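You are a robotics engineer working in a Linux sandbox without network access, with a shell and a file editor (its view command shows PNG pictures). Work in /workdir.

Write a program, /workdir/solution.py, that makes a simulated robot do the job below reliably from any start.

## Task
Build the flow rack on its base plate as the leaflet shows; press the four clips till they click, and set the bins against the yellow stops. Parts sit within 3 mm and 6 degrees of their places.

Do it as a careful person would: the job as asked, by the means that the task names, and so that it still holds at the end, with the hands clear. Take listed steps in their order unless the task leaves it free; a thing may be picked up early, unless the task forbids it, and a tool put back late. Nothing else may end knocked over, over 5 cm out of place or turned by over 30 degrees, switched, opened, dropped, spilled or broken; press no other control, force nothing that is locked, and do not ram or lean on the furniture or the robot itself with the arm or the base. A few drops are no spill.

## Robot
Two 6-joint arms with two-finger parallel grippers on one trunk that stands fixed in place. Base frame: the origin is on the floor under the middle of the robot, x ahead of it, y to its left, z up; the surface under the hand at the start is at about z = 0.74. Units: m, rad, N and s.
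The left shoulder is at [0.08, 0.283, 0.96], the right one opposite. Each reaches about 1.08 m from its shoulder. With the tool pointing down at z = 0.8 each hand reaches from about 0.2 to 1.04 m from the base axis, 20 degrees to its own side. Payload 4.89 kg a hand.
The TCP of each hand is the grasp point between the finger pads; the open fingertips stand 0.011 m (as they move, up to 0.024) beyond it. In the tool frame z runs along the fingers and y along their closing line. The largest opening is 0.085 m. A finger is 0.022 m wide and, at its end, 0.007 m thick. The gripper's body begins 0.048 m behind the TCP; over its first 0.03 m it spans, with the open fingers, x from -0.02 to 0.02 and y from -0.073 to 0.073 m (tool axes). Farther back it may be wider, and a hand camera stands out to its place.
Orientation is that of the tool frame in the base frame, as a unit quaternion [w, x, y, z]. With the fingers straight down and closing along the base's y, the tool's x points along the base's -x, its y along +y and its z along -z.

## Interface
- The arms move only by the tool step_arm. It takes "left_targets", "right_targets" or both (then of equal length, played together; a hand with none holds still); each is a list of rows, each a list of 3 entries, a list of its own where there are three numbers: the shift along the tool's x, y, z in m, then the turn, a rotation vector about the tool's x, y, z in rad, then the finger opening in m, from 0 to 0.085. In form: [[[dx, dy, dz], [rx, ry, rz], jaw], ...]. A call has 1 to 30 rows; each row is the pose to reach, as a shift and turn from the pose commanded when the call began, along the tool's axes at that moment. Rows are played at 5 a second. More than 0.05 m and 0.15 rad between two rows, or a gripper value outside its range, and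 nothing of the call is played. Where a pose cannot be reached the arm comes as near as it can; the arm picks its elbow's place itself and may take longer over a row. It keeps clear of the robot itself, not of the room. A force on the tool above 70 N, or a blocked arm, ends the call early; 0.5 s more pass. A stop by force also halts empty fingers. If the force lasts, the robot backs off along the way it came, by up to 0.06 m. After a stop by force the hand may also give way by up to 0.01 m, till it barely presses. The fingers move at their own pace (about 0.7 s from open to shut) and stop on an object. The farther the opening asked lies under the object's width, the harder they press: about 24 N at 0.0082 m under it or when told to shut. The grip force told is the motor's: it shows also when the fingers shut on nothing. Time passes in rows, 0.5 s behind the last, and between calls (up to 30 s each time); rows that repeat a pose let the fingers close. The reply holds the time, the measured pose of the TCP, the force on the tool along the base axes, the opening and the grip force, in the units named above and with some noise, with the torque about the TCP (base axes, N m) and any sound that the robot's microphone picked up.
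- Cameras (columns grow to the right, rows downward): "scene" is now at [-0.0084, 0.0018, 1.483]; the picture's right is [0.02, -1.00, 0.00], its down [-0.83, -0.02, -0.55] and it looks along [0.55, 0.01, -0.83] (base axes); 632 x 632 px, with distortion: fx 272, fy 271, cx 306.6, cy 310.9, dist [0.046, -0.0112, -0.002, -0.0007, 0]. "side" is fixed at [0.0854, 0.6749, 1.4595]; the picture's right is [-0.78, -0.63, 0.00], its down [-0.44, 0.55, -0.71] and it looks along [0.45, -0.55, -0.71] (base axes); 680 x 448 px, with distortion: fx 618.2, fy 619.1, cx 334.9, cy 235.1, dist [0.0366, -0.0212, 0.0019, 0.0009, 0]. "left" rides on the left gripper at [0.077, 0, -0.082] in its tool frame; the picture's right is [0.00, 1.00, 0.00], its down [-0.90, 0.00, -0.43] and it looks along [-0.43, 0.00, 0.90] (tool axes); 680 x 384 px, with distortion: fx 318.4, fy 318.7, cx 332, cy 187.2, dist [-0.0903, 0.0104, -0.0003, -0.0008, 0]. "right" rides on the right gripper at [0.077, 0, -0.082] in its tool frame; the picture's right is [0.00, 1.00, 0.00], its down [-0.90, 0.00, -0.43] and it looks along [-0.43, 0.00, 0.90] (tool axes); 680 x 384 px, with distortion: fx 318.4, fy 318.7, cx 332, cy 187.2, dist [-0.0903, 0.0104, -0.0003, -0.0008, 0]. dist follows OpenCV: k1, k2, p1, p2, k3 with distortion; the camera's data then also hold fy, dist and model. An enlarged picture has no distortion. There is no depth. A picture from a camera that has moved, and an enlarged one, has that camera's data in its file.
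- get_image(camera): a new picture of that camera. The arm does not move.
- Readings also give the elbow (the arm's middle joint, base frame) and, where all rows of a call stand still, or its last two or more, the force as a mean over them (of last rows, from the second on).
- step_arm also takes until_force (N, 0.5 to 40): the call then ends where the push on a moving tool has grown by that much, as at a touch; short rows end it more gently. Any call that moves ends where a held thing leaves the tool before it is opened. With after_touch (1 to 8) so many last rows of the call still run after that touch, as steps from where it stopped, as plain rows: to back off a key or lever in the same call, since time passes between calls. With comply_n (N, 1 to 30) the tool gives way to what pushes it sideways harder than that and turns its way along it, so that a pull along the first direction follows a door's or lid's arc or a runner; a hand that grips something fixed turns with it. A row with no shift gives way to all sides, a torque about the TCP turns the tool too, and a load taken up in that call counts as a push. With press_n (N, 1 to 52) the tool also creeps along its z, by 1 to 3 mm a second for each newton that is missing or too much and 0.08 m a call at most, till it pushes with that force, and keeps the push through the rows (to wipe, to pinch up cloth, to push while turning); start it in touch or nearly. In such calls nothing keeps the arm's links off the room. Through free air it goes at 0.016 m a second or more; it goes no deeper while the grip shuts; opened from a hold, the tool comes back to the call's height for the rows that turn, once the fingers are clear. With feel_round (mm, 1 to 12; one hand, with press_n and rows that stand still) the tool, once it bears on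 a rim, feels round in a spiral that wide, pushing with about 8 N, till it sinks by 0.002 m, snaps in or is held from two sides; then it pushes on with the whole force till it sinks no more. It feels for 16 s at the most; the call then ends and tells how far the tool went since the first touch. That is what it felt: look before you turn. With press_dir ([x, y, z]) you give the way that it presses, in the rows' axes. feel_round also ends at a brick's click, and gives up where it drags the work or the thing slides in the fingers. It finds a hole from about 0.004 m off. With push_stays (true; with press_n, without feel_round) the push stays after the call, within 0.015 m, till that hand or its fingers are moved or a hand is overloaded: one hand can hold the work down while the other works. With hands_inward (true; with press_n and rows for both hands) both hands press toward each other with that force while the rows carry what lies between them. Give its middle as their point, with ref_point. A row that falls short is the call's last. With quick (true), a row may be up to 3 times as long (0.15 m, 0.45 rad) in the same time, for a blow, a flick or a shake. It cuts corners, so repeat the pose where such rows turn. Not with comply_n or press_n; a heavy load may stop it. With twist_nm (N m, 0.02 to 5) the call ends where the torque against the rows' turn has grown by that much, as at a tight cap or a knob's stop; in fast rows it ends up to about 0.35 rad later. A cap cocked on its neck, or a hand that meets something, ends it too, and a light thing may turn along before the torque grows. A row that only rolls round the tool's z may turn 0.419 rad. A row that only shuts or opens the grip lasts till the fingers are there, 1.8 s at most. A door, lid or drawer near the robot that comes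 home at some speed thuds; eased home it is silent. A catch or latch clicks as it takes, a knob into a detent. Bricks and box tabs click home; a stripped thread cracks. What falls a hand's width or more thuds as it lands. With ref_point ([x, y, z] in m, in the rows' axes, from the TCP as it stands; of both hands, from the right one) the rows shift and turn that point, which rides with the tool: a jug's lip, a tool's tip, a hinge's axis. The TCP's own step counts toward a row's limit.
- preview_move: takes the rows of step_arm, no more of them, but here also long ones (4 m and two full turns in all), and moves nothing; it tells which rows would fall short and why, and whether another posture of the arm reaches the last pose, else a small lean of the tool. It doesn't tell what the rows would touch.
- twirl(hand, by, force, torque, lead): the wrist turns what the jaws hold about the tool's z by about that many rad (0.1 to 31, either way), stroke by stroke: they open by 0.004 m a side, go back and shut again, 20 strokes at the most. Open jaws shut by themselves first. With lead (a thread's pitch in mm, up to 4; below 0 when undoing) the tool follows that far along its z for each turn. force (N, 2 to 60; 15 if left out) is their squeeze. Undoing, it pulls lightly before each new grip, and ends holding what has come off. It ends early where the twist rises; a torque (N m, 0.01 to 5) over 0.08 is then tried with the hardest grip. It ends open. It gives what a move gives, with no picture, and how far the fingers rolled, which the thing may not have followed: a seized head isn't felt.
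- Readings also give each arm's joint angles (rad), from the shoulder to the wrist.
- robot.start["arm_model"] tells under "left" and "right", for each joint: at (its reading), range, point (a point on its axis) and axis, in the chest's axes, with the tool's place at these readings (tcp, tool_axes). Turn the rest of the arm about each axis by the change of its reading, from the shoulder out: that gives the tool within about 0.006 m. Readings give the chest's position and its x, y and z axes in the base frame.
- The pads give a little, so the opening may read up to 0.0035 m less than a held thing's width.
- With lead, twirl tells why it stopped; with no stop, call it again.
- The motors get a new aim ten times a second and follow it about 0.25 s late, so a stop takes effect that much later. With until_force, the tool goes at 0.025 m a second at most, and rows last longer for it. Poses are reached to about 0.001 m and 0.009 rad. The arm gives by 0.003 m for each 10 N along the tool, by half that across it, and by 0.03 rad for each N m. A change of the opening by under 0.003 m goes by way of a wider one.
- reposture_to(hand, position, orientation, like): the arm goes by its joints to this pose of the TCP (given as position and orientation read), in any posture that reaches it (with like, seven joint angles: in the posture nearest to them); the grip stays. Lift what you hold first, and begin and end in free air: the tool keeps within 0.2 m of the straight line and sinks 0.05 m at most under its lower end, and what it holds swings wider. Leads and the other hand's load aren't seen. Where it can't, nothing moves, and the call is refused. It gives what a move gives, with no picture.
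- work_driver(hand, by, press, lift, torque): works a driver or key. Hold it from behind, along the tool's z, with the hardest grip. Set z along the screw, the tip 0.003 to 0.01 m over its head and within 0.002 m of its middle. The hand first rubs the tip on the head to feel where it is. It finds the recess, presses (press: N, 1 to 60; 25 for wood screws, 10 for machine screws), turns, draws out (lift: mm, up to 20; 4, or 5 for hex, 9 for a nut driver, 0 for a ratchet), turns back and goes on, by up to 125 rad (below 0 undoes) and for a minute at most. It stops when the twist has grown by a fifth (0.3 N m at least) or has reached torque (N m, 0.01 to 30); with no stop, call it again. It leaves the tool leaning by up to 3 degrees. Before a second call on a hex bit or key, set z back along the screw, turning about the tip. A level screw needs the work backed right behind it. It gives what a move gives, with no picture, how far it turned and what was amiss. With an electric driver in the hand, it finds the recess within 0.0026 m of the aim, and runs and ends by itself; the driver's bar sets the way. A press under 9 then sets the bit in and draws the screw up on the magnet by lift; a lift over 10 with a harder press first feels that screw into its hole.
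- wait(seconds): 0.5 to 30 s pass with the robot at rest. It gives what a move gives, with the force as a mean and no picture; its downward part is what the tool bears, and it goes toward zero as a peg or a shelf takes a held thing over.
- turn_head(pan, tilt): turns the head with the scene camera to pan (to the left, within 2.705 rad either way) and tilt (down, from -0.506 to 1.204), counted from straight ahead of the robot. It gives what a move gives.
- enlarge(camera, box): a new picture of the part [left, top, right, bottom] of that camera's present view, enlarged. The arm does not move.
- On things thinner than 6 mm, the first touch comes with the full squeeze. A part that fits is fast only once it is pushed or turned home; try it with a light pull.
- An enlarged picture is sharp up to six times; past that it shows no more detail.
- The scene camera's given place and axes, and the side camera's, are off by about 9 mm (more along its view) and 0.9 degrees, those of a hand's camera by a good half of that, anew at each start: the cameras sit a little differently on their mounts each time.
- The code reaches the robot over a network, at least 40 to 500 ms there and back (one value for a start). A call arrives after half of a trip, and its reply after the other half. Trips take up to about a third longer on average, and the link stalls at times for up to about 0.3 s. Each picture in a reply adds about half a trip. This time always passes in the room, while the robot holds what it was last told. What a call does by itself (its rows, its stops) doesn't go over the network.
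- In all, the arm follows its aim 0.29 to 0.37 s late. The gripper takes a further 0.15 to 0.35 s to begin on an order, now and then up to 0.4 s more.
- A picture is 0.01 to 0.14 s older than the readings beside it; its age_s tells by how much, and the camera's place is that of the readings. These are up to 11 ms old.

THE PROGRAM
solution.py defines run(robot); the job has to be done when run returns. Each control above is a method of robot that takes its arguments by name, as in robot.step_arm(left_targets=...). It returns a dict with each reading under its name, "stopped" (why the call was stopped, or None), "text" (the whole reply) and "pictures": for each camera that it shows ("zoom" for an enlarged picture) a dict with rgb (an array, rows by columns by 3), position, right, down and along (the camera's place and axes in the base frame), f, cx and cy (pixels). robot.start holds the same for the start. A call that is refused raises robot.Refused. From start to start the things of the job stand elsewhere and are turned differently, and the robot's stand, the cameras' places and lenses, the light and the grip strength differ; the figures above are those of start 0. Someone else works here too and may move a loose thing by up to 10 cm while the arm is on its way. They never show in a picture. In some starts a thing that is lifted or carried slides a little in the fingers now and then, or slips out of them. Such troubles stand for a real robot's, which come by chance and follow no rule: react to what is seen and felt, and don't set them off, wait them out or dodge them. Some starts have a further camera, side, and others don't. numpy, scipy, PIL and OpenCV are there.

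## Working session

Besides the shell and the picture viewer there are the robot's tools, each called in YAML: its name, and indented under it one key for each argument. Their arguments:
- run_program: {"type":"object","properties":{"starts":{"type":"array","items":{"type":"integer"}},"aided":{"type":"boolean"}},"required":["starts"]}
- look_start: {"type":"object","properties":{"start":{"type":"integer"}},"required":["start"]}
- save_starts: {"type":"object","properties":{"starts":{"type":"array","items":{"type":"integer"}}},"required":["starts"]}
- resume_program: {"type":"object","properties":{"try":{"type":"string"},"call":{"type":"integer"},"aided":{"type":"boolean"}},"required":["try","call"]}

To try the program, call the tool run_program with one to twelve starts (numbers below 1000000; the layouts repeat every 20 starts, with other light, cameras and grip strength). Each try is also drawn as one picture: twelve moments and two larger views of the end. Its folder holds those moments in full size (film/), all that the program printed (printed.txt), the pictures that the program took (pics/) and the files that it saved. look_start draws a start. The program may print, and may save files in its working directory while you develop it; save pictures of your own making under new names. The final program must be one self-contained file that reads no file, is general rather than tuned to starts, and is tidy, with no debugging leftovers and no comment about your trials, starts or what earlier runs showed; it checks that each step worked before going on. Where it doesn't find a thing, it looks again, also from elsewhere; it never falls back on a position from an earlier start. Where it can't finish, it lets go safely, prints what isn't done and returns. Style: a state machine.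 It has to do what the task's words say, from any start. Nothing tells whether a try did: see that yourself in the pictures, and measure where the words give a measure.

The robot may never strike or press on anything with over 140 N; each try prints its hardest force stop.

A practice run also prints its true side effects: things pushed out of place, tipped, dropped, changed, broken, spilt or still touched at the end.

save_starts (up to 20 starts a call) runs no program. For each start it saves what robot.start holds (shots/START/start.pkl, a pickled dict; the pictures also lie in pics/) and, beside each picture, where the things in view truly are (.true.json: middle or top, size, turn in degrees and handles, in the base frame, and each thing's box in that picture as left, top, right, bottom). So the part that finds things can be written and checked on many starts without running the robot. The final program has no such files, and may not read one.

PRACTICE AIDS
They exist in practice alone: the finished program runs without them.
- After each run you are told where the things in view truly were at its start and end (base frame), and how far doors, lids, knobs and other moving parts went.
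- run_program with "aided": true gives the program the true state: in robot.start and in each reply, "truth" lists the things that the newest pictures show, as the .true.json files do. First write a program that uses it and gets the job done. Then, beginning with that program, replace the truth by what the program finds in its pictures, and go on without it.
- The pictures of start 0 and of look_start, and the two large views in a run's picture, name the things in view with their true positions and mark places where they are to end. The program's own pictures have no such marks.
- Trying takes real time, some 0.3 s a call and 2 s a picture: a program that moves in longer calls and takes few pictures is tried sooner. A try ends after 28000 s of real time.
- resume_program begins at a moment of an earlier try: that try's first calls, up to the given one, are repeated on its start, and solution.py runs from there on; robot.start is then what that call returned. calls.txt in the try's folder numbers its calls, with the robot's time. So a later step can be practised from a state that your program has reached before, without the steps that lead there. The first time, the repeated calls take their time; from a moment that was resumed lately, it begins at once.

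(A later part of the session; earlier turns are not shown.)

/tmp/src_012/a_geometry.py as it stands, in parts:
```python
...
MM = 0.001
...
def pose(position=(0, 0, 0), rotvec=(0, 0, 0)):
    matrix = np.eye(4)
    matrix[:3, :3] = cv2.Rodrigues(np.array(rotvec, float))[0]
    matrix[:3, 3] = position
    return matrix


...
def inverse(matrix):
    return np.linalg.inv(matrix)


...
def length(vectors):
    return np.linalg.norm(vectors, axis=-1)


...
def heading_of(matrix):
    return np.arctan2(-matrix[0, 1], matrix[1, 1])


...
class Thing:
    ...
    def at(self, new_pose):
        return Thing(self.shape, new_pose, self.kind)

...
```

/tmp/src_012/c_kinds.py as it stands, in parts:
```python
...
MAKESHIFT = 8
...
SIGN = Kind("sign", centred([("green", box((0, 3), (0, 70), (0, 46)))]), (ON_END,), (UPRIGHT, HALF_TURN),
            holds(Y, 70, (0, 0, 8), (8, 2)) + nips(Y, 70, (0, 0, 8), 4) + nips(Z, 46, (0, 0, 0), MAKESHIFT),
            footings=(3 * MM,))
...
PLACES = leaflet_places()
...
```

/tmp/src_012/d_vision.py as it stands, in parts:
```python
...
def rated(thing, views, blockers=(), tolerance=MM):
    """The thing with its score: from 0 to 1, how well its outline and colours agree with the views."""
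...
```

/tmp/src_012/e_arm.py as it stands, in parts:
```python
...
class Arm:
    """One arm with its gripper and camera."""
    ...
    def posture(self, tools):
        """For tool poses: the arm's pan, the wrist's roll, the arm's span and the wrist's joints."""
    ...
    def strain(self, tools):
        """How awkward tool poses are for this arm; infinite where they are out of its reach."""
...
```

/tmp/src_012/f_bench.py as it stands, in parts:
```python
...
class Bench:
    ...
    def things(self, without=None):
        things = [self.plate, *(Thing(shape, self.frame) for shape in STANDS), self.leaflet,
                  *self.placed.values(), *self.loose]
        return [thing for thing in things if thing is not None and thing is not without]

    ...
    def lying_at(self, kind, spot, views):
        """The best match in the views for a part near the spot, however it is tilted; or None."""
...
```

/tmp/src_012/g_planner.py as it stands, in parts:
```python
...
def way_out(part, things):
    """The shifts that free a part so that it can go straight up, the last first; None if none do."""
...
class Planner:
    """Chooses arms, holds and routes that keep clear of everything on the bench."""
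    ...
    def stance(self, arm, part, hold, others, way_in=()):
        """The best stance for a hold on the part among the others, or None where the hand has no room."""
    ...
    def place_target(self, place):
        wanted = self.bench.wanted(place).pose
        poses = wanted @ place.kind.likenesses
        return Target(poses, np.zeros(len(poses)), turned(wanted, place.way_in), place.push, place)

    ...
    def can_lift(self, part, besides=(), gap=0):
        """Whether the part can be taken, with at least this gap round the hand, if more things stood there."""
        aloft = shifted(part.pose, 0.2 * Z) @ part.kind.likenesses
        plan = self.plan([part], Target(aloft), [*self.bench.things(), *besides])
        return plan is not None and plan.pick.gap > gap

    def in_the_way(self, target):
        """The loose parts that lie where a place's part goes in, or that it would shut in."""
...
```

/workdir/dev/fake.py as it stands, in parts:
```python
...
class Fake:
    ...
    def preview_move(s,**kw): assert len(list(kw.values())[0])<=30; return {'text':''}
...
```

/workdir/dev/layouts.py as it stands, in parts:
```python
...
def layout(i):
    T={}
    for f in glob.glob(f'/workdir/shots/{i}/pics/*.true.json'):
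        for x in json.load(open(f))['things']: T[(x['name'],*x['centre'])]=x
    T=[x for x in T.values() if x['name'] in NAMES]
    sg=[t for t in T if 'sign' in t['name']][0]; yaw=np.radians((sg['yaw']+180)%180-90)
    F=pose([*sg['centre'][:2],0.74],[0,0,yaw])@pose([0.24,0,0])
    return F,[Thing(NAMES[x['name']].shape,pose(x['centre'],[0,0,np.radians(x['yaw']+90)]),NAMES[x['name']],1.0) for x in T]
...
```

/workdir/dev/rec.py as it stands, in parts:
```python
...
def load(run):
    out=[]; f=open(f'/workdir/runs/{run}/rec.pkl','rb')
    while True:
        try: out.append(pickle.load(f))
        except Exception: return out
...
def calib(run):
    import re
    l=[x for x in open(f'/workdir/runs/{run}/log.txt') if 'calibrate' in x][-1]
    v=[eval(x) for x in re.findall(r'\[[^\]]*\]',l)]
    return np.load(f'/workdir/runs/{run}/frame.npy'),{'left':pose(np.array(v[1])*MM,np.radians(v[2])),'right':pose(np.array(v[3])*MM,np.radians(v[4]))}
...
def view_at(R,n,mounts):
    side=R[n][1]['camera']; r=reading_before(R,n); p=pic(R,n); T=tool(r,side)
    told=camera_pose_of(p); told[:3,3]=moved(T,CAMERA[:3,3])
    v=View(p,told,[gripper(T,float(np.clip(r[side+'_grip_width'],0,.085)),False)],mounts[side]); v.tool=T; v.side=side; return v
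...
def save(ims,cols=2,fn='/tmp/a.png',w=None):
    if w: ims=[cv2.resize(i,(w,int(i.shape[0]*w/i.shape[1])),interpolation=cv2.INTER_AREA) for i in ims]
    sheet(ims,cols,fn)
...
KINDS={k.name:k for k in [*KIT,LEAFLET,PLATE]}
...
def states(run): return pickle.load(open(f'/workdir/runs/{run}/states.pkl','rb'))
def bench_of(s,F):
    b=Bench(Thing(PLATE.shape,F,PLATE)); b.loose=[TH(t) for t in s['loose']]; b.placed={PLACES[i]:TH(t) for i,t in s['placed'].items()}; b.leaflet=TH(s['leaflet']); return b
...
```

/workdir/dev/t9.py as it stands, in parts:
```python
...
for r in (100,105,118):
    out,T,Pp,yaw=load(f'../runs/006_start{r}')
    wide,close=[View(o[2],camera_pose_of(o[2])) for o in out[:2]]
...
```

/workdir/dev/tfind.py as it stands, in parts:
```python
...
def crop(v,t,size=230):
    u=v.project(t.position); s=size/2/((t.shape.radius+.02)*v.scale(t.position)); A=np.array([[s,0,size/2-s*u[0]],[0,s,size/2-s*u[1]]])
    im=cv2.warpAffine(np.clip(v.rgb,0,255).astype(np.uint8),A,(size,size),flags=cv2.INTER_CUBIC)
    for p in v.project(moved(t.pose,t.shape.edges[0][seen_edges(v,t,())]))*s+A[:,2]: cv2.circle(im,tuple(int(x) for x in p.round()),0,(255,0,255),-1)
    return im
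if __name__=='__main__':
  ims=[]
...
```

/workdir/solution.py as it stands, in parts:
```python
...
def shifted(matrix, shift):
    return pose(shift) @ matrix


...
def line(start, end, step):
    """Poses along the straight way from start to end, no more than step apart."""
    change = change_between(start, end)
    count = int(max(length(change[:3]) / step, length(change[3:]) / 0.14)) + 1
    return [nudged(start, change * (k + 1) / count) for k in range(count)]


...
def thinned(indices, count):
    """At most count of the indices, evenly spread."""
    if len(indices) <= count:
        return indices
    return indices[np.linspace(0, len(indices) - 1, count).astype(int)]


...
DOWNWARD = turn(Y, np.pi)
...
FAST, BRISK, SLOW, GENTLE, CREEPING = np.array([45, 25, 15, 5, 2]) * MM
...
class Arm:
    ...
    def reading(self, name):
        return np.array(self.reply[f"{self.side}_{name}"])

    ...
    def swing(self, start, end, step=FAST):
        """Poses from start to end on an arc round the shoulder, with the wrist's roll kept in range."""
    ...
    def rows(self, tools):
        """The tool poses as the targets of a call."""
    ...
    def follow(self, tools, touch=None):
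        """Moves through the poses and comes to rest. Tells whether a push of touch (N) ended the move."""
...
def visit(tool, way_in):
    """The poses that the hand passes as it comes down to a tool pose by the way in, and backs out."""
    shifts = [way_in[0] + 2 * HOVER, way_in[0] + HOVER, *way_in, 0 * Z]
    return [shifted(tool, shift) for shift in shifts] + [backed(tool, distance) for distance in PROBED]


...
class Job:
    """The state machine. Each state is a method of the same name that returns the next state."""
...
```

```bash
cd /workdir/dev; tail -8 rec.py | cut -c1-200; grep -h "choose   sign" ../runs/0{09,10,12}*/log.txt -H | grep -v SHOVE | sed 's/  */ /g; s/, /,/g; s/..\/runs\///; s/\/log.txt//; s/sign (front slot)//g' | cut -c1-150; cat > t_tmp.py <<'EOF'
from rec import *
R=load('012_start18'); S=states('012_start18'); F,M=calib('012_start18')
st=[a for nm,a,b in S if nm=='choose' and a['place']==18][0]
B=bench_of(st,F)
class Ro: start=R[0][2]
P=Planner(B,[Arm(Ro,s) for s in ('left','right')]); s=B.loose[0]
print([t.kind.name for t in B.loose], way_out(s,B.things()), P.can_lift(s), P.in_the_way(P.place_target(PLACES[18])))
T=P.place_target(PLACES[18]); o=B.things(without=s)
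for a in P.arms:
  for h in SIGN.holds:
    if h.cost>=MAKESHIFT: continue
    pk=[(P.strain(a,p@h.pose), P.stance(a,s.at(p),h,o) is not None) for p in s.pose@SIGN.likenesses]
    pt=[(P.strain(a,p@h.pose), P.stance(a,s.at(p),h,o,T.way_in) is not None) for p in T.poses]
    if any(x[1] for x in pt): print(a.side,h.cost,h.pose[:3,2].round(2),h.pose[:3,0].round(1),[(round(float(c),1),k) for c,k in pk],[(round(float(c),1),k) for c,k in pt],[np.round([float(v) for v in a.posture(p@h.pose)[:3]],2) for p in s.pose@SIGN.likenesses])
EOF
python3 t_tmp.py | cut -c1-200 | head -30
```

```text
    F,M0=calib(run)
    if not run.startswith('008'): return F,M0
    class A: pass
    arms={s:A() for s in M0}
    for s in M0: arms[s].mount=M0[s]
    a,b=[(a['n'],b['n']) for nm,a,b in S if nm=='calibrate'][0]
    V=[view_at(R,n,M0) for n in range(a+1,b+1) if R[n][0]=='enlarge']
    return calibrated(Thing(PLATE.shape,F,PLATE),[(arms[v.side],v,F) for v in V],(1,0.7)).pose,{s:arms[s].mount for s in arms}
009_start10:#352 774+0 c0.4 choose  right sign at [456.4,-94.8,766.8] ->  h0.0 w70 tilt 30/30 gap 6.0/6.0
009_start2:#388 965+0 c0.4 choose  right sign at [495.3,-62.8,766.0] ->  h0.0 w70 tilt 30/30 gap 6.0/6.0
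009_start3:#361 852+0 c0.4 choose  right sign at [491.3,-200.6,766.1] ->  h0.0 w70 tilt 30/30 gap 6.0/6.0
009_start4:#368 796+0 c0.4 choose  right sign at [492.0,-201.2,765.0] ->  h0.0 w70 tilt 30/30 gap 6.0/6.0
009_start7:#386 896+0 c0.4 choose  right sign at [527.5,-24.3,765.0] ->  h0.0 w70 tilt 30/30 gap 6.0/6.0
009_start9:#363 974+0 c0.4 choose  right sign at [562.7,-60.3,765.7] ->  h0.0 w70 tilt 30/30 gap 6.0/6.0
010_start15:#495 1121+0 c0.3 choose  right sign at [456.4,-94.4,765.6] ->  h0.0 w70 tilt 30/30 gap 6.0/6.0
010_start15:#515 1161+0 c0.1 choose  right sign at [471.2,-53.2,741.1] ->  h3.0 w70 tilt 30/60 gap 6.0/6.0
010_start15:#534 1210+0 c0.1 choose  left sign at [461.8,-39.3,741.1] ->  h3.0 w70 tilt 30/60 gap 6.0/6.0
010_start5:#734 1306+13 c11.1 choose  right sign at [256.2,-337.8,765.9] -> [326.1,-219.0,762.9] h0.0 w70 tilt 15/15 gap 6.0/6.0
010_start5:#784 1366+7 c2.1 choose  left sign at [300.9,-218.7,741.4] -> [286.1,-219.1,762.9] h3.0 w70 tilt 30/60 gap 6.0/6.0
010_start5:#816 1427+0 c1.0 choose  right sign at [286.7,-192.5,741.4] -> [286.1,-219.1,762.9] h3.0 w70 tilt 30/60 gap 6.0/6.0
010_start5:#842 1485+0 c4.0 choose  left sign at [286.8,-218.7,762.9] -> [286.1,-219.1,741.4] h3.0 w70 tilt 60/30 gap 6.0/6.0
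010_start5:#866 1527+0 c1.1 choose  left sign at [286.3,-218.3,741.5] -> [326.0,-139.0,762.9] h3.0 w70 tilt 27/60 gap 6.0/6.0
010_start5:#886 1574+0 c1.0 choose  right sign at [285.2,-219.0,741.5] -> [286.1,-219.1,762.9] h3.0 w70 tilt 27/60 gap 6.0/6.0
010_start5:#903 1607+0 c1.0 choose  right sign at [285.6,-219.4,741.5] -> [286.1,-219.1,762.9] h3.0 w70 tilt 27/60 gap 6.0/6.0
010_start5:#925 1643+0 c1.0 choose  right sign at [310.8,-232.2,741.4] -> [286.1,-219.1,762.9] h3.0 w70 tilt 30/60 gap 6.0/6.0
010_start5:#946 1694+0 c1.1 choose  left sign at [314.0,-232.9,741.4] -> [286.1,-219.1,762.9] h3.0 w70 tilt 30/60 gap 6.0/6.0
010_start5:#963 1722+0 c0.0 choose  >WITHDRAW 
012_start0:#571 1290+0 c0.3 choose  left sign at [306.2,60.1,765.5] ->  h0.0 w70 tilt 31/30 gap 6.0/6.0
012_start0:#602 1369+0 c0.9 choose  left sign at [358.1,90.8,741.2] -> [336.3,180.0,741.2] h8.0 w46 tilt 0/0 gap 6.0/6.0
012_start0:#630 1445+0 c1.0 choose  left sign at [356.8,86.9,741.2] -> [336.3,180.0,741.2] h8.0 w46 tilt 0/0 gap 6.0/6.0
012_start0:#657 1505+0 c0.0 choose  left sign at [336.6,180.4,741.2] ->  h4.0 w70 tilt 45/45 gap 6.0/6.0
012_start1:#649 1642+0 c0.4 choose  left sign at [598.3,-94.5,766.0] ->  h0.0 w70 tilt 30/30 gap 6.0/6.0
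012_start1:#678 1719+13 c1.0 choose  right sign at [622.7,-69.6,741.5] -> [704.2,-157.8,741.5] h4.0 w70 tilt 0/0 gap 6.0/6.0
012_start1:#706 1789+0 c0.1 choose  right sign at [702.8,-156.9,741.5] ->  h4.0 w70 tilt 45/45 gap 6.0/6.0
012_start16:#694 1541+0 c0.3 choose  right sign at [562.4,-59.7,765.7] ->  h0.0 w70 tilt 30/30 gap 6.0/6.0
012_start16:#723 1619+0 c1.1 choose  right sign at [560.9,-4.1,749.8] -> [499.1,46.4,741.2] h8.0 w46 tilt 0/15 gap 6.0/6.0
012_start16:#746 1667+0 c0.1 choose  right sign at [499.4,45.7,741.2] ->  h4.0 w70 tilt 45/45 gap 6.0/6.0
012_start18:#2646 4186+0 c0.0 choose  >WITHDRAW 
012_start19:#619 1282+0 c0.4 choose  right sign at [456.9,-94.7,765.7] ->  h0.0 w70 tilt 30/30 gap 6.0/6.0
012_start19:#646 1344+0 c0.4 choose  right sign at [475.6,-27.4,741.2] ->  h4.0 w70 tilt 45/45 gap 1.5/6.0
['sign'] () True []
left 0.0 [-0.5   0.   -0.87] [-0.9  0.   0.5] [(2.3, True), (2.6, True)] [(3.6, False), (2.6, True)] [array([-0.97,  0.9 ,  0.68]), array([-1.28, -1.9 ,  0.6 ])]
left 0.0 [-0.71  0.   -0.71] [-0.7  0.   0.7] [(3.2, False), (3.6, True)] [(5.8, False), (3.6, True)] [array([-0.92,  0.75,  0.71]), array([-1.35, -1.87,  0.6 ])]
left 0.0 [-0.87  0.   -0.5 ] [-0.5  0.   0.9] [(5.3, False), (4.6, True)] [(inf, False), (4.7, True)] [array([-0.88,  0.54,  0.74]), array([-1.41, -1.88,  0.61])]
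left 0.0 [ 0.71  0.   -0.71] [-0.7  0.  -0.7] [(4.8, True), (5.1, False)] [(4.7, True), (7.8, False)] [array([-1.35,  1.27,  0.6 ]), array([-0.92, -2.39,  0.71])]
left 0.0 [ 0.5   0.   -0.87] [-0.9  0.  -0.5] [(3.4, True), (3.7, False)] [(3.3, True), (5.1, False)] [array([-1.28,  1.24,  0.6 ]), array([-0.97, -2.24,  0.68])]
left 0.0 [-0.5   0.   -0.87] [ 0.9  0.  -0.5] [(3.7, False), (3.4, True)] [(5.1, False), (3.3, True)] [array([-0.97, -2.24,  0.68]), array([-1.28,  1.24,  0.6 ])]
left 0.0 [-0.71  0.   -0.71] [ 0.7  0.  -0.7] [(5.1, False), (4.8, True)] [(7.8, False), (4.7, True)] [array([-0.92, -2.39,  0.71]), array([-1.35,  1.27,  0.6 ])]
left 0.0 [ 0.87  0.   -0.5 ] [ 0.5 -0.   0.9] [(4.6, True), (5.3, False)] [(4.7, True), (inf, False)] [array([-1.41, -1.88,  0.61]), array([-0.88,  0.54,  0.74])]
left 0.0 [ 0.71  0.   -0.71] [ 0.7 -0.   0.7] [(3.6, True), (3.2, False)] [(3.6, True), (5.8, False)] [array([-1.35, -1.87,  0.6 ]), array([-0.92,  0.75,  0.71])]
left 0.0 [ 0.5   0.   -0.87] [ 0.9 -0.   0.5] [(2.6, True), (2.3, True)] [(2.6, True), (3.6, False)] [array([-1.28, -1.9 ,  0.6 ]), array([-0.97,  0.9 ,  0.68])]
left 1.5 [-0.5   0.   -0.87] [-0.9  0.   0.5] [(2.3, True), (2.6, True)] [(3.7, False), (2.6, True)] [array([-0.97,  0.9 ,  0.68]), array([-1.29, -1.9 ,  0.6 ])]
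left 1.5 [-0.71  0.   -0.71] [-0.7  0.   0.7] [(3.3, False), (3.6, True)] [(6.0, False), (3.6, True)] [array([-0.92,  0.74,  0.71]), array([-1.36, -1.86,  0.6 ])]
left 1.5 [-0.87  0.   -0.5 ] [-0.5  0.   0.9] [(5.4, False), (4.6, True)] [(inf, False), (4.7, True)] [array([-0.88,  0.54,  0.75]), array([-1.42, -1.87,  0.61])]
left 1.5 [ 0.71  0.   -0.71] [-0.7  0.  -0.7] [(4.8, True), (5.2, False)] [(4.7, True), (7.9, False)] [array([-1.36,  1.28,  0.6 ]), array([-0.92, -2.4 ,  0.71])]
left 1.5 [ 0.5   0.   -0.87] [-0.9  0.  -0.5] [(3.4, True), (3.7, False)] [(3.3, True), (5.2, False)] [array([-1.29,  1.25,  0.6 ]), array([-0.97, -2.24,  0.68])]
left 1.5 [-0.5   0.   -0.87] [ 0.9  0.  -0.5] [(3.7, False), (3.4, True)] [(5.2, False), (3.3, True)] [array([-0.97, -2.24,  0.68]), array([-1.29,  1.25,  0.6 ])]
left 1.5 [-0.71  0.   -0.71] [ 0.7  0.  -0.7] [(5.2, False), (4.8, True)] [(7.9, False), (4.7, True)] [array([-0.92, -2.4 ,  0.71]), array([-1.36,  1.28,  0.6 ])]
left 1.5 [ 0.87  0.   -0.5 ] [ 0.5 -0.   0.9] [(4.6, True), (5.4, False)] [(4.7, True), (inf, False)] [array([-1.42, -1.87,  0.61]), array([-0.88,  0.54,  0.75])]
left 1.5 [ 0.71  0.   -0.71] [ 0.7 -0.   0.7] [(3.6, True), (3.3, False)] [(3.6, True), (6.0, False)] [array([-1.36, -1.86,  0.6 ]), array([-0.92,  0.74,  0.71])]
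left 1.5 [ 0.5   0.   -0.87] [ 0.9 -0.   0.5] [(2.6, True), (2.3, True)] [(2.6, True), (3.7, False)] [array([-1.29, -1.9 ,  0.6 ]), array([-0.97,  0.9 ,  0.68])]
left 4.0 [-0.71  0.   -0.71] [-0.7  0.   0.7] [(3.5, False), (3.6, True)] [(6.1, False), (3.6, True)] [array([-0.91,  0.73,  0.71]), array([-1.37, -1.85,  0.6 ])]
left 4.0 [-0.87  0.   -0.5 ] [-0.5  0.   0.9] [(5.5, False), (4.6, True)] [(inf, False), (4.7, True)] [array([-0.87,  0.53,  0.75]), array([-1.43, -1.85,  0.61])]
left 4.0 [ 0.71  0.   -0.71] [-0.7  0.  -0.7] [(4.8, True), (5.4, False)] [(4.7, True), (8.1, False)] [array([-1.37,  1.29,  0.6 ]), array([-0.91, -2.41,  0.71])]
left 4.0 [-0.71  0.   -0.71] [ 0.7  0.  -0.7] [(5.4, False), (4.8, True)] [(8.1, False), (4.7, True)] [array([-0.91, -2.41,  0.71]), array([-1.37,  1.29,  0.6 ])]
left 4.0 [ 0.87  0.   -0.5 ] [0.5 0.  0.9] [(4.6, True), (5.5, False)] [(4.7, True), (inf, False)] [array([-1.43, -1.85,  0.61]), array([-0.87,  0.53,  0.75])]
left 4.0 [ 0.71  0.   -0.71] [0.7 0.  0.7] [(3.6, True), (3.5, False)] [(3.6, True), (6.1, False)] [array([-1.37, -1.85,  0.6 ]), array([-0.91,  0.73,  0.71])]
right 0.0 [-0.5   0.   -0.87] [-0.9  0.   0.5] [(3.0, True), (inf, True)] [(2.0, False), (inf, True)] [array([-0.01,  0.01,  0.25]), array([-0.05, -3.1 ,  0.03])]
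right 0.0 [-0.71  0.   -0.71] [-0.7  0.   0.7] [(4.0, False), (inf, True)] [(3.0, False), (inf, True)] [array([-0.01,  0.01,  0.31]), array([-0.14, -3.04,  0.11])]
right 0.0 [ 0.71  0.   -0.71] [-0.7  0.  -0.7] [(inf, True), (inf, False)] [(inf, True), (inf, False)] [array([-0.14,  0.1 ,  0.11]), array([-0.01, -3.13,  0.31])]
```

```bash
cd /workdir; cat src/[a-y]_*.py > solution.py; cat >> solution.py <<'EOF'

def run(robot):
    import re
    job = Job(robot)
    for arm in job.arms:
        raised = shifted(arm.aim, (arm.rest[2, 3] - arm.aim[2, 3]) * Z)
        arm.follow(line(arm.aim, raised, FAST) + arm.swing(raised, arm.rest))
    def why(arm, tools):
        top = shifted(tools[0], 0.0 * Z)
        t = robot.preview_move(**arm.rows([*thinned(np.array(arm.swing(arm.aim, top)), 12), *tools[1:]]))["text"]
        if 'fall short' not in t: return '.'
        return 'A' if 'other arm' in t else 'B' if "body" in t else 'J' if 'joint' in t else 'x'
    place = PLACES[18]
    hs = [h for h in SIGN.holds if h.cost == 0 and h.pose[0, 2] > 0.4 and h.pose[2, 2] < -0.6]
    hs.sort(key=lambda h: (h.pose[2, 2].round(2), -h.pose[2, 0]))
    print([(h.pose[:3, 2].round(2).tolist(), h.pose[2, 0].round(1)) for h in hs])
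    for angle, radius, high in ((0.83, 0.354, 0.17), (0.2, 0.354, 0.3), (1.5, 0.354, 0.17)):
        for arm in job.arms:
            a = angle * arm.outward
            arm.follow(arm.swing(arm.aim, pose(arm.shoulder + (radius * np.cos(a), radius * np.sin(a), high), a * Z) @ DOWNWARD))
        print('rest', angle, job.arms[1].reading('joint angles'))
        for y in (-0.4, -0.34, -0.29, -0.2, -0.1, 0.0):
            F = pose((0.496, y, 0.74)); out = f'{y:5}'
            for arm in job.arms:
                out += f' {arm.side} put ' + ''.join(why(arm, visit(F @ place.pose @ h.pose, place.way_in)) for h in hs)
                out += ' pick ' + ''.join(why(arm, visit(F @ pose((-0.24, 0, 0.026)) @ tw @ h.pose, [0 * Z])) for h in hs[:2] for tw in SIGN.twins)
            print(out)
        for y in (-0.4, -0.28, -0.15, 0):
            print(' left vertical', y, ''.join(why(job.arms[0], visit(pose((x, y, 0.77)) @ DOWNWARD, [0 * Z])) for x in np.arange(0.18, 0.35, 0.02)))
EOF
```

```text
(no output)
```

run_program:
  starts: [18]
  aided: true

```text
start 18: the program ran to its end; ended at 66 s after 405 calls; force stops 0; side effects: none; picture: runs/013_start18/film.png
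truly, at the start (base frame, m): long cream post middle [0.338, -0.138, 0.787], turned 106.0 degrees; black pipe saddle middle [0.276, -0.179, 0.762], turned 27.0 degrees; long cream post middle [0.237, -0.567, 0.787], turned -1.0 degrees; black pipe saddle middle [0.264, -0.453, 0.762], turned 111.0 degrees; short blue post middle [0.34, -0.205, 0.775], turned -60.0 degrees; black pipe saddle middle [0.278, -0.1, 0.762], turned -93.0 degrees; short blue post middle [0.357, -0.369, 0.775], turned -155.0 degrees; black pipe saddle middle [0.333, -0.431, 0.762], turned -104.0 degrees; grey pipe rail middle [0.493, -0.314, 0.762], turned -92.0 degrees; grey pipe rail middle [0.486, -0.45, 0.76], turned 0.0 degrees; white glide track middle [0.496, -0.042, 0.759], turned -89.0 degrees; small red bin middle [0.35, -0.05, 0.761], turned -3.0 degrees; white glide track middle [0.494, -0.545, 0.759], turned -93.0 degrees; small yellow bin middle [0.315, -0.52, 0.761], turned 91.0 degrees; green sign middle [0.256, -0.29, 0.766], turned -90.0 degrees; steel pipe clip middle [0.301, -0.365, 0.753], turned -83.0 degrees
truly, at the end (base frame, m): long cream post middle [0.338, -0.138, 0.787], turned 106.0 degrees; black pipe saddle middle [0.276, -0.179, 0.762], turned 27.0 degrees; black pipe saddle middle [0.264, -0.453, 0.762], turned 111.0 degrees; short blue post middle [0.34, -0.205, 0.775], turned -60.0 degrees; black pipe saddle middle [0.278, -0.1, 0.762], turned -93.0 degrees; short blue post middle [0.357, -0.369, 0.775], turned -155.0 degrees; black pipe saddle middle [0.333, -0.431, 0.762], turned -104.0 degrees; grey pipe rail middle [0.493, -0.314, 0.762], turned -92.0 degrees; grey pipe rail middle [0.486, -0.45, 0.76], turned 0.0 degrees; white glide track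 middle [0.496, -0.042, 0.759], turned -89.0 degrees; small red bin middle [0.35, -0.05, 0.761], turned -3.0 degrees; white glide track middle [0.494, -0.545, 0.759], turned -93.0 degrees; small yellow bin middle [0.315, -0.52, 0.761], turned 91.0 degrees; green sign middle [0.256, -0.29, 0.766], turned -90.0 degrees; steel pipe clip middle [0.301, -0.365, 0.753], turned -83.0 degrees; steel pipe clip middle [0.351, -0.263, 0.753], turned -76.0 degrees
[([0.5, 0.0, -0.87], np.float64(0.5)), ([0.5, 0.0, -0.87], np.float64(-0.5)), ([0.71, 0.0, -0.71], np.float64(0.7)), ([0.71, 0.0, -0.71], np.float64(-0.7))]
rest 0.83 [-1.218 -0.393  0.     1.915  1.518  1.571 -0.386]
 -0.4 left put AAAA pick AAAA right put BBBB pick B.B.
-0.34 left put AAAA pick AAAA right put BBBB pick B.B.
-0.29 left put AAAA pick AAA. right put BBBB pick B.BJ
 -0.2 left put .... pick .... right put ..BB pick B.B.
 -0.1 left put .... pick .... right put .... pick ....
  0.0 left put .... pick .... right put .... pick ....
 left vertical -0.4 AAAAAAAAA
 left vertical -0.28 AAAAAAAA.
 left vertical -0.15 .........
 left vertical 0 .........
rest 0.2 [-0.585 -0.33   0.     1.531  1.199  1.574 -0.384]
 -0.4 left put AAAA pick A.A. right put BBBB pick B.B.
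-0.34 left put AAAA pick A.A. right put BBBB pick B.B.
-0.29 left put AAAA pick A.A. right put BBBB pick B.BJ
 -0.2 left put ..AA pick A.A. right put ..BB pick B.B.
 -0.1 left put .... pick .... right put .... pick ....
  0.0 left put .... pick .... right put .... pick ....
 left vertical -0.4 AAAAAAA..
 left vertical -0.28 AAAAAAA..
 left vertical -0.15 .........
 left vertical 0 .........
rest 1.5 [-1.885 -0.401  0.     1.922  1.522  1.569 -0.384]
 -0.4 left put AAAA pick AAA. right put BBBB pick B.B.
-0.34 left put AAAA pick A.A. right put BBBB pick B.B.
-0.29 left put .... pick .... right put BBBB pick B.BJ
 -0.2 left put .... pick .... right put ..BB pick B.B.
 -0.1 left put .... pick .... right put .... pick ....
  0.0 left put .... pick .... right put .... pick ....
 left vertical -0.4 AAAAAAAAA
 left vertical -0.28 .........
 left vertical -0.15 .........
 left vertical 0 .........
```

```bash
cd /workdir; ls runs/013_start18/film runs/012_start17/film | head -40 | tr '\n' ' '; python3 -c "
import cv2
im=cv2.imread('runs/013_start18/film.png'); print(im.shape); h=im.shape[0]; cv2.imwrite('/tmp/a.png',cv2.resize(im,None,fx=1300/im.shape[1],fy=1300/im.shape[1],interpolation=cv2.INTER_AREA))
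import pickle; s=pickle.load(open('shots/18/start.pkl','rb')); m=s['arm_model']['right']; print({k:m[k] for k in ('at','point','axis','tcp')})"
```

```text
runs/012_start17/film: 00_0s.png 01_48s.png 02_87s.png 03_166s.png 04_243s.png 05_348s.png 06_485s.png 07_679s.png 08_899s.png 09_1110s.png 10_1304s.png 11_1462s.png  runs/013_start18/film: 00_0s.png 01_8s.png 02_13s.png 03_18s.png 04_23s.png 05_30s.png 06_40s.png 07_45s.png 08_52s.png 09_57s.png 10_62s.png 11_66s.png (1000, 1280, 3)
{'at': [-1.62438, -0.20141, 0.0, 2.09631, 1.89508, 1.5708, -1.6242], 'point': [[0.06, -0.42, 0.0], [0.1978, -0.4274, 0.0], [0.1978, -0.4274, 0.0], [0.0715, -0.3355, 0.4164], [0.0517, -0.7065, 0.2915], [0.1785, -0.7133, 0.2915], [0.1731, -0.8132, 0.1915]], 'axis': [[0.0, 0.0, 1.0], [0.9986, -0.0535, 0.0], [0.0, 0.0, 0.0], [0.9986, -0.0535, 0.0], [-0.9986, 0.0535, 0.0], [0.0535, 0.9986, 0.0], [0.0, 0.0, -1.0]], 'tcp': [0.1731, -0.8132, 0.0495]}
```

View /tmp/a.png

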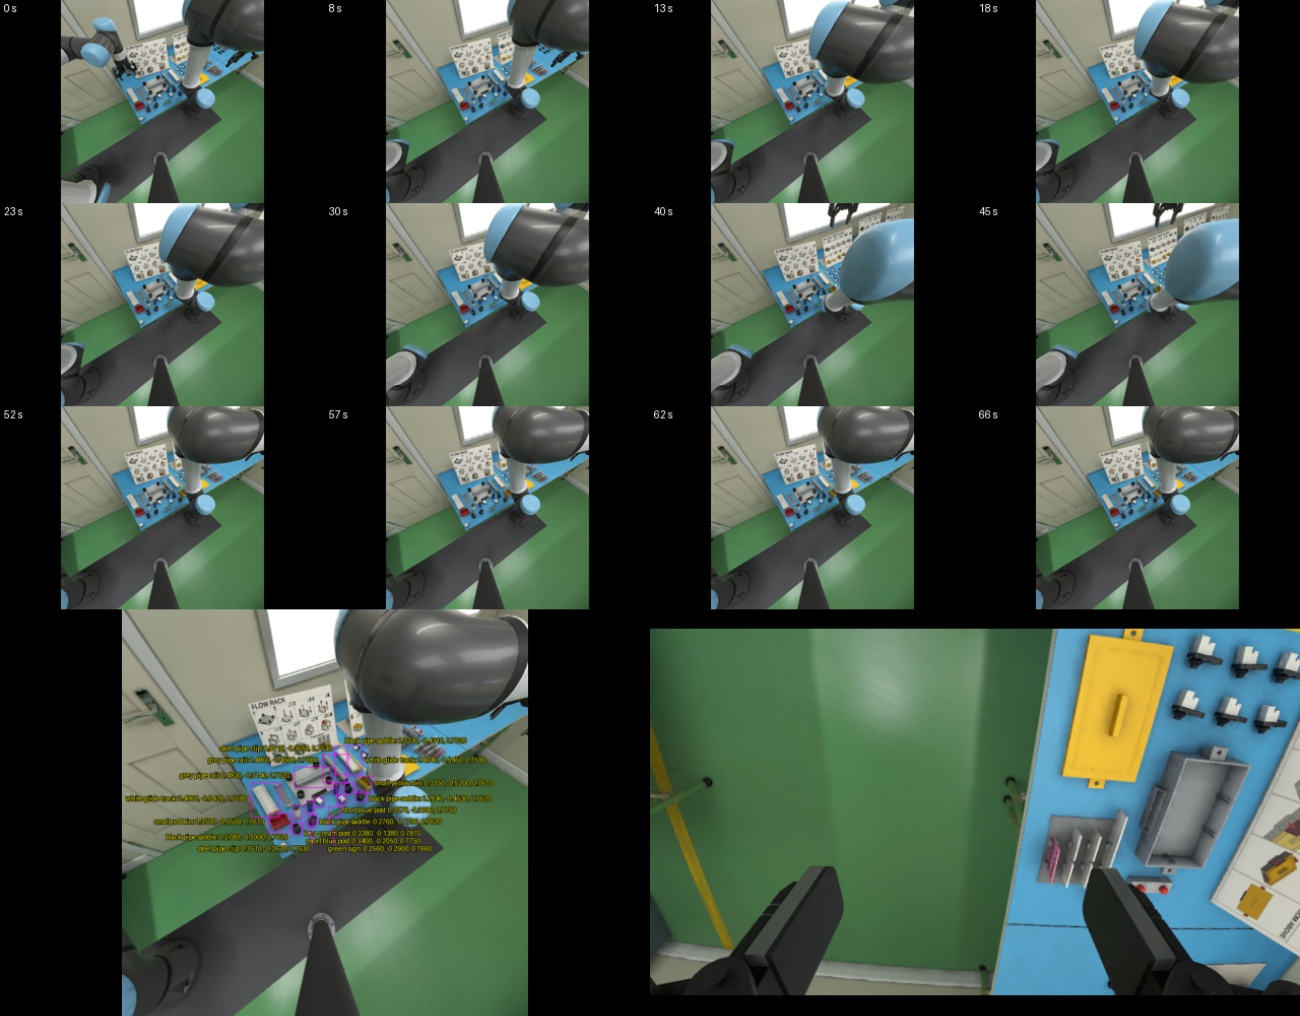

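```bash
cd /workdir; python3 - <<'EOF'
s=open('solution.py').read()
s=s.replace("((0.83, 0.354, 0.17), (0.2, 0.354, 0.3), (1.5, 0.354, 0.17))","((1.8, 0.354, 0.17), (2.1, 0.354, 0.17), (2.45, 0.354, 0.17))")
s=s.replace("for y in (-0.4, -0.34, -0.29, -0.2, -0.1, 0.0):","for y in (-0.5, -0.45, -0.4, -0.34, -0.29):").replace("for y in (-0.4, -0.28, -0.15, 0):","for y in (-0.4,):")
s=s.replace("            for arm in job.arms:\n                out +=","            for arm in job.arms[:1]:\n                out +=")
s=s.replace("    place = PLACES[18]\n","""    for pan in (2.2, -2.2):
        robot.turn_head(pan=pan, tilt=0.7); robot.get_image(camera='scene')
    place = PLACES[18]
""")
open('solution.py','w').write(s)
EOF
```

```text
(no output)
```

run_program:
  starts: [5]
  aided: true

```text
start 5: the program ran to its end; ended at 41 s after 160 calls; force stops 0; side effects: none; picture: runs/014_start5/film.png
truly, at the start (base frame, m): long cream post middle [0.331, -0.19, 0.787], turned 97.0 degrees; black pipe saddle middle [0.263, -0.242, 0.762], turned -4.0 degrees; long cream post middle [0.323, -0.531, 0.787], turned -89.0 degrees; black pipe saddle middle [0.233, -0.421, 0.762], turned -11.0 degrees; short blue post middle [0.358, -0.249, 0.775], turned -28.0 degrees; black pipe saddle middle [0.264, -0.182, 0.762], turned -79.0 degrees; short blue post middle [0.356, -0.444, 0.775], turned -92.0 degrees; black pipe saddle middle [0.255, -0.519, 0.762], turned -62.0 degrees; grey pipe rail middle [0.478, -0.257, 0.762], turned -56.0 degrees; grey pipe rail middle [0.486, -0.5, 0.76], turned 0.0 degrees; white glide track middle [0.504, -0.1, 0.759], turned 83.0 degrees; small red bin middle [0.349, -0.096, 0.761], turned -6.0 degrees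; white glide track middle [0.489, -0.575, 0.759], turned -89.0 degrees; small yellow bin middle [0.331, -0.62, 0.761], turned 0.0 degrees; green sign middle [0.256, -0.34, 0.766], turned -90.0 degrees; steel pipe clip middle [0.315, -0.308, 0.753], turned -78.0 degrees
truly, at the end (base frame, m): long cream post middle [0.331, -0.19, 0.787], turned 97.0 degrees; black pipe saddle middle [0.263, -0.242, 0.762], turned -4.0 degrees; long cream post middle [0.323, -0.531, 0.787], turned -89.0 degrees; black pipe saddle middle [0.233, -0.421, 0.762], turned -11.0 degrees; short blue post middle [0.358, -0.249, 0.775], turned -28.0 degrees; black pipe saddle middle [0.264, -0.182, 0.762], turned -79.0 degrees; short blue post middle [0.356, -0.444, 0.775], turned -92.0 degrees; black pipe saddle middle [0.255, -0.519, 0.762], turned -62.0 degrees; grey pipe rail middle [0.478, -0.257, 0.762], turned -56.0 degrees; grey pipe rail middle [0.486, -0.5, 0.76], turned 0.0 degrees; white glide track middle [0.504, -0.1, 0.759], turned 83.0 degrees; small red bin middle [0.349, -0.096, 0.761], turned -6.0 degrees; white glide track middle [0.489, -0.575, 0.759], turned -89.0 degrees; small yellow bin middle [0.331, -0.62, 0.761], turned 0.0 degrees; green sign middle [0.256, -0.34, 0.766], turned -90.0 degrees; steel pipe clip middle [0.315, -0.308, 0.753], turned -78.0 degrees
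[([0.5, 0.0, -0.87], np.float64(0.5)), ([0.5, 0.0, -0.87], np.float64(-0.5)), ([0.71, 0.0, -0.71], np.float64(0.7)), ([0.71, 0.0, -0.71], np.float64(-0.7))]
rest 1.8 [-2.187 -0.398  0.     1.918  1.522  1.573 -0.389]
 -0.5 left put AAAA pick AJAJ
-0.45 left put AAAA pick AJAJ
 -0.4 left put AAAA pick A.A.
-0.34 left put .... pick A.A.
-0.29 left put .... pick ....
 left vertical -0.4 AAAAAAA..
rest 2.1 [-2.491 -0.398  0.     1.918  1.52   1.567 -0.393]
 -0.5 left put AAAA pick AJAJ
-0.45 left put AAAA pick AJAJ
 -0.4 left put ..AA pick A.A.
-0.34 left put .... pick A.A.
-0.29 left put .... pick ....
 left vertical -0.4 AAAA.....
rest 2.45 [-2.834 -0.393  0.     1.915  1.518  1.574 -0.384]
 -0.5 left put JJAA pick AJAJ
-0.45 left put ..AA pick AJAJ
 -0.4 left put ..AA pick A.A.
-0.34 left put .... pick A.B.
-0.29 left put .... pick ....
 left vertical -0.4 AAA......
```

```bash
cd /workdir; python3 -c "
import cv2,glob,numpy as np
f=sorted(glob.glob('runs/014_start5/pics/*scene.png')); print(f); cv2.imwrite('/tmp/a.png',np.hstack([cv2.resize(cv2.imread(x),(480,480),interpolation=cv2.INTER_AREA) for x in f[-2:]]))"; cd dev; python3 -c "
from layouts import *
for i in range(20): F,_=layout(i); print(i,F[:2,3].round(2),round(np.degrees(heading_of(F))),inverse(F)[:2,3].round(2),end=' | ')"
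```

```text
['runs/014_start5/pics/000_scene.png', 'runs/014_start5/pics/007_scene.png', 'runs/014_start5/pics/009_scene.png']
0 [0.55 0.06] 0 [-0.55 -0.06] | 1 [0.77 0.07] 45 [-0.6   0.49] | 2 [0.66 0.11] 45 [-0.55  0.39] | 3 [ 0.66 -0.03] 45 [-0.45  0.49] | 4 [ 0.66 -0.03] 45 [-0.45  0.49] | 5 [ 0.5  -0.34] 0 [-0.5   0.34] | 6 [0.7  0.15] 45 [-0.6   0.39] | 7 [0.7  0.15] 45 [-0.6   0.39] | 8 [0.66 0.04] 45 [-0.5   0.44] | 9 [0.73 0.11] 45 [-0.6   0.44] | 10 [0.63 0.07] 45 [-0.5   0.39] | 11 [0.66 0.11] 45 [-0.55  0.39] | 12 [ 0.5  -0.29] 0 [-0.5   0.29] | 13 [0.7 0. ] 45 [-0.5   0.49] | 14 [0.63 0.07] 45 [-0.5   0.39] | 15 [0.63 0.07] 45 [-0.5   0.39] | 16 [0.73 0.11] 45 [-0.6   0.44] | 17 [0.5  0.01] 0 [-0.5  -0.01] | 18 [ 0.5  -0.29] 0 [-0.5   0.29] | 19 [0.63 0.07] 45 [-0.5   0.39] | 
```

View /tmp/a.png

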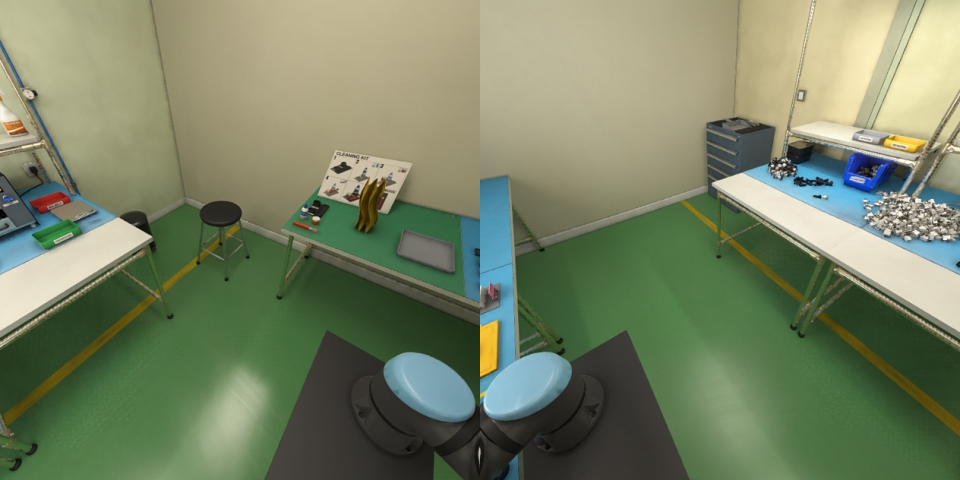

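```bash
cd /workdir/dev; sed -n 60,75p rec.py | cut -c1-200 | head -8; cat > exam.py <<'EOF'
"""all examinations of runs: views, state"""
from tfind import *
import re
def exams(run):
    R=load(run); S=states(run); F,M=calib(run)
    for l in open(f'../runs/{run}/log.txt'):
        m=re.match(r'#(\d+) +examine (.*?) s([\d.]+) (OK|no) s([\d.]+) (\[.*?\])',l)
        if not m: continue
        n=int(m[1]); st=[(a,b) for nm,a,b in S if a['n']<=n<=b['n'] and nm in('search','survey','release','verify','inspect')][0]
        ns=[k for k in range(n+1,st[1]['n']+1) if R[k][0]=='enlarge'][:2]
        if len(ns)<2: ns=[k for k in range(st[0]['n']+1,n+1) if R[k][0]=='enlarge'][-2:]
        yield n,KINDS[m[2]],m[4],float(m[5]),np.array(eval(m[6]))*MM,(lambda ns=ns:[view_at(R,k,M) for k in ns]),(lambda st=st:bench_of(st[1],F))
def refit(kind,p,V,B):
    B.loose=[t for t in B.loose if length(t.position-p)>.003]
    t=B.lying_at(kind,p,V); return t
if __name__=='__main__':
    ims=[]
    for a in sys.argv[1:]:
        run,*ns=a.split(',')
        for n,kind,ok,s,p,V,B in exams(run):
            if str(n) in ns:
                V=V(); B=B(); t=refit(kind,p,V,B); pair=np.hstack([crop(v,t,200) for v in V]); cv2.putText(pair,f'{n} {ok} {s} {t.score:.2f} '+' '.join(f'{rated(t,[v],B.things()).score:.2f}' for v in V),(3,15),0,.5,(255,255,0),1); ims.append(pair)
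    save(ims,3)
EOF
grep -h "examine clip.* OK" ../runs/012*/log.txt | awk '{print $6}' | sort | tr '\n' ' '; echo; grep -h "examine .* OK" ../runs/012*/log.txt | grep -v clip | sed 's/.*examine \([a-z]*\).*OK s\([0-9.]*\).*/\1\2/' | sort | tr '\n' ' '; OMP_NUM_THREADS=1 python3 exam.py 012_start18,472,484,530,582,615,683,747 012_start17,555,591
```

```text
KINDS={k.name:k for k in [*KIT,LEAFLET,PLATE]}
def TH(t): return t and Thing(KINDS[t[0]].shape,t[1],KINDS[t[0]],t[2])
def states(run): return pickle.load(open(f'/workdir/runs/{run}/states.pkl','rb'))
def bench_of(s,F):
    b=Bench(Thing(PLATE.shape,F,PLATE)); b.loose=[TH(t) for t in s['loose']]; b.placed={PLACES[i]:TH(t) for i,t in s['placed'].items()}; b.leaflet=TH(s['leaflet']); return b
def true_of(R,n,t,lim=0.015):
    c=[np.array(x['centre']) for x in truth(R,n) if NAMES.get(x['name']) is t.kind]
    c=[x for x in c if length(x-t.position)<lim]
s0.49 s0.50 s0.50 s0.55 s0.62 s0.62 s0.66 s0.69 s0.69 s0.69 s0.70 s0.70 s0.71 s0.72 s0.73 s0.74 s0.75 s0.76 s0.79 s0.79 s0.80 s0.80 s0.80 s0.80 s0.81 s0.81 s0.82 s0.82 s0.83 s0.85 s0.91 
blue0.84 blue0.89 blue0.90 blue0.91 cream0.86 cream0.88 rail0.71 rail0.81 rail0.88 rail0.89 red0.79 red0.82 red0.82 red0.86 saddle0.72 saddle0.74 saddle0.75 saddle0.78 saddle0.80 saddle0.80 saddle0.80 saddle0.80 saddle0.81 saddle0.81 saddle0.81 saddle0.84 saddle0.85 saddle0.87 sign0.71 sign0.73 sign0.74 sign0.78 sign0.81 sign0.81 sign0.82 sign0.83 sign0.84 sign0.85 sign0.85 sign0.85 sign0.86 sign0.87 sign0.87 sign0.87 sign0.87 sign0.88 sign0.88 sign0.88 sign0.88 sign0.89 sign0.90 sign0.90 sign0.92 track0.72 yellow0.81 
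```

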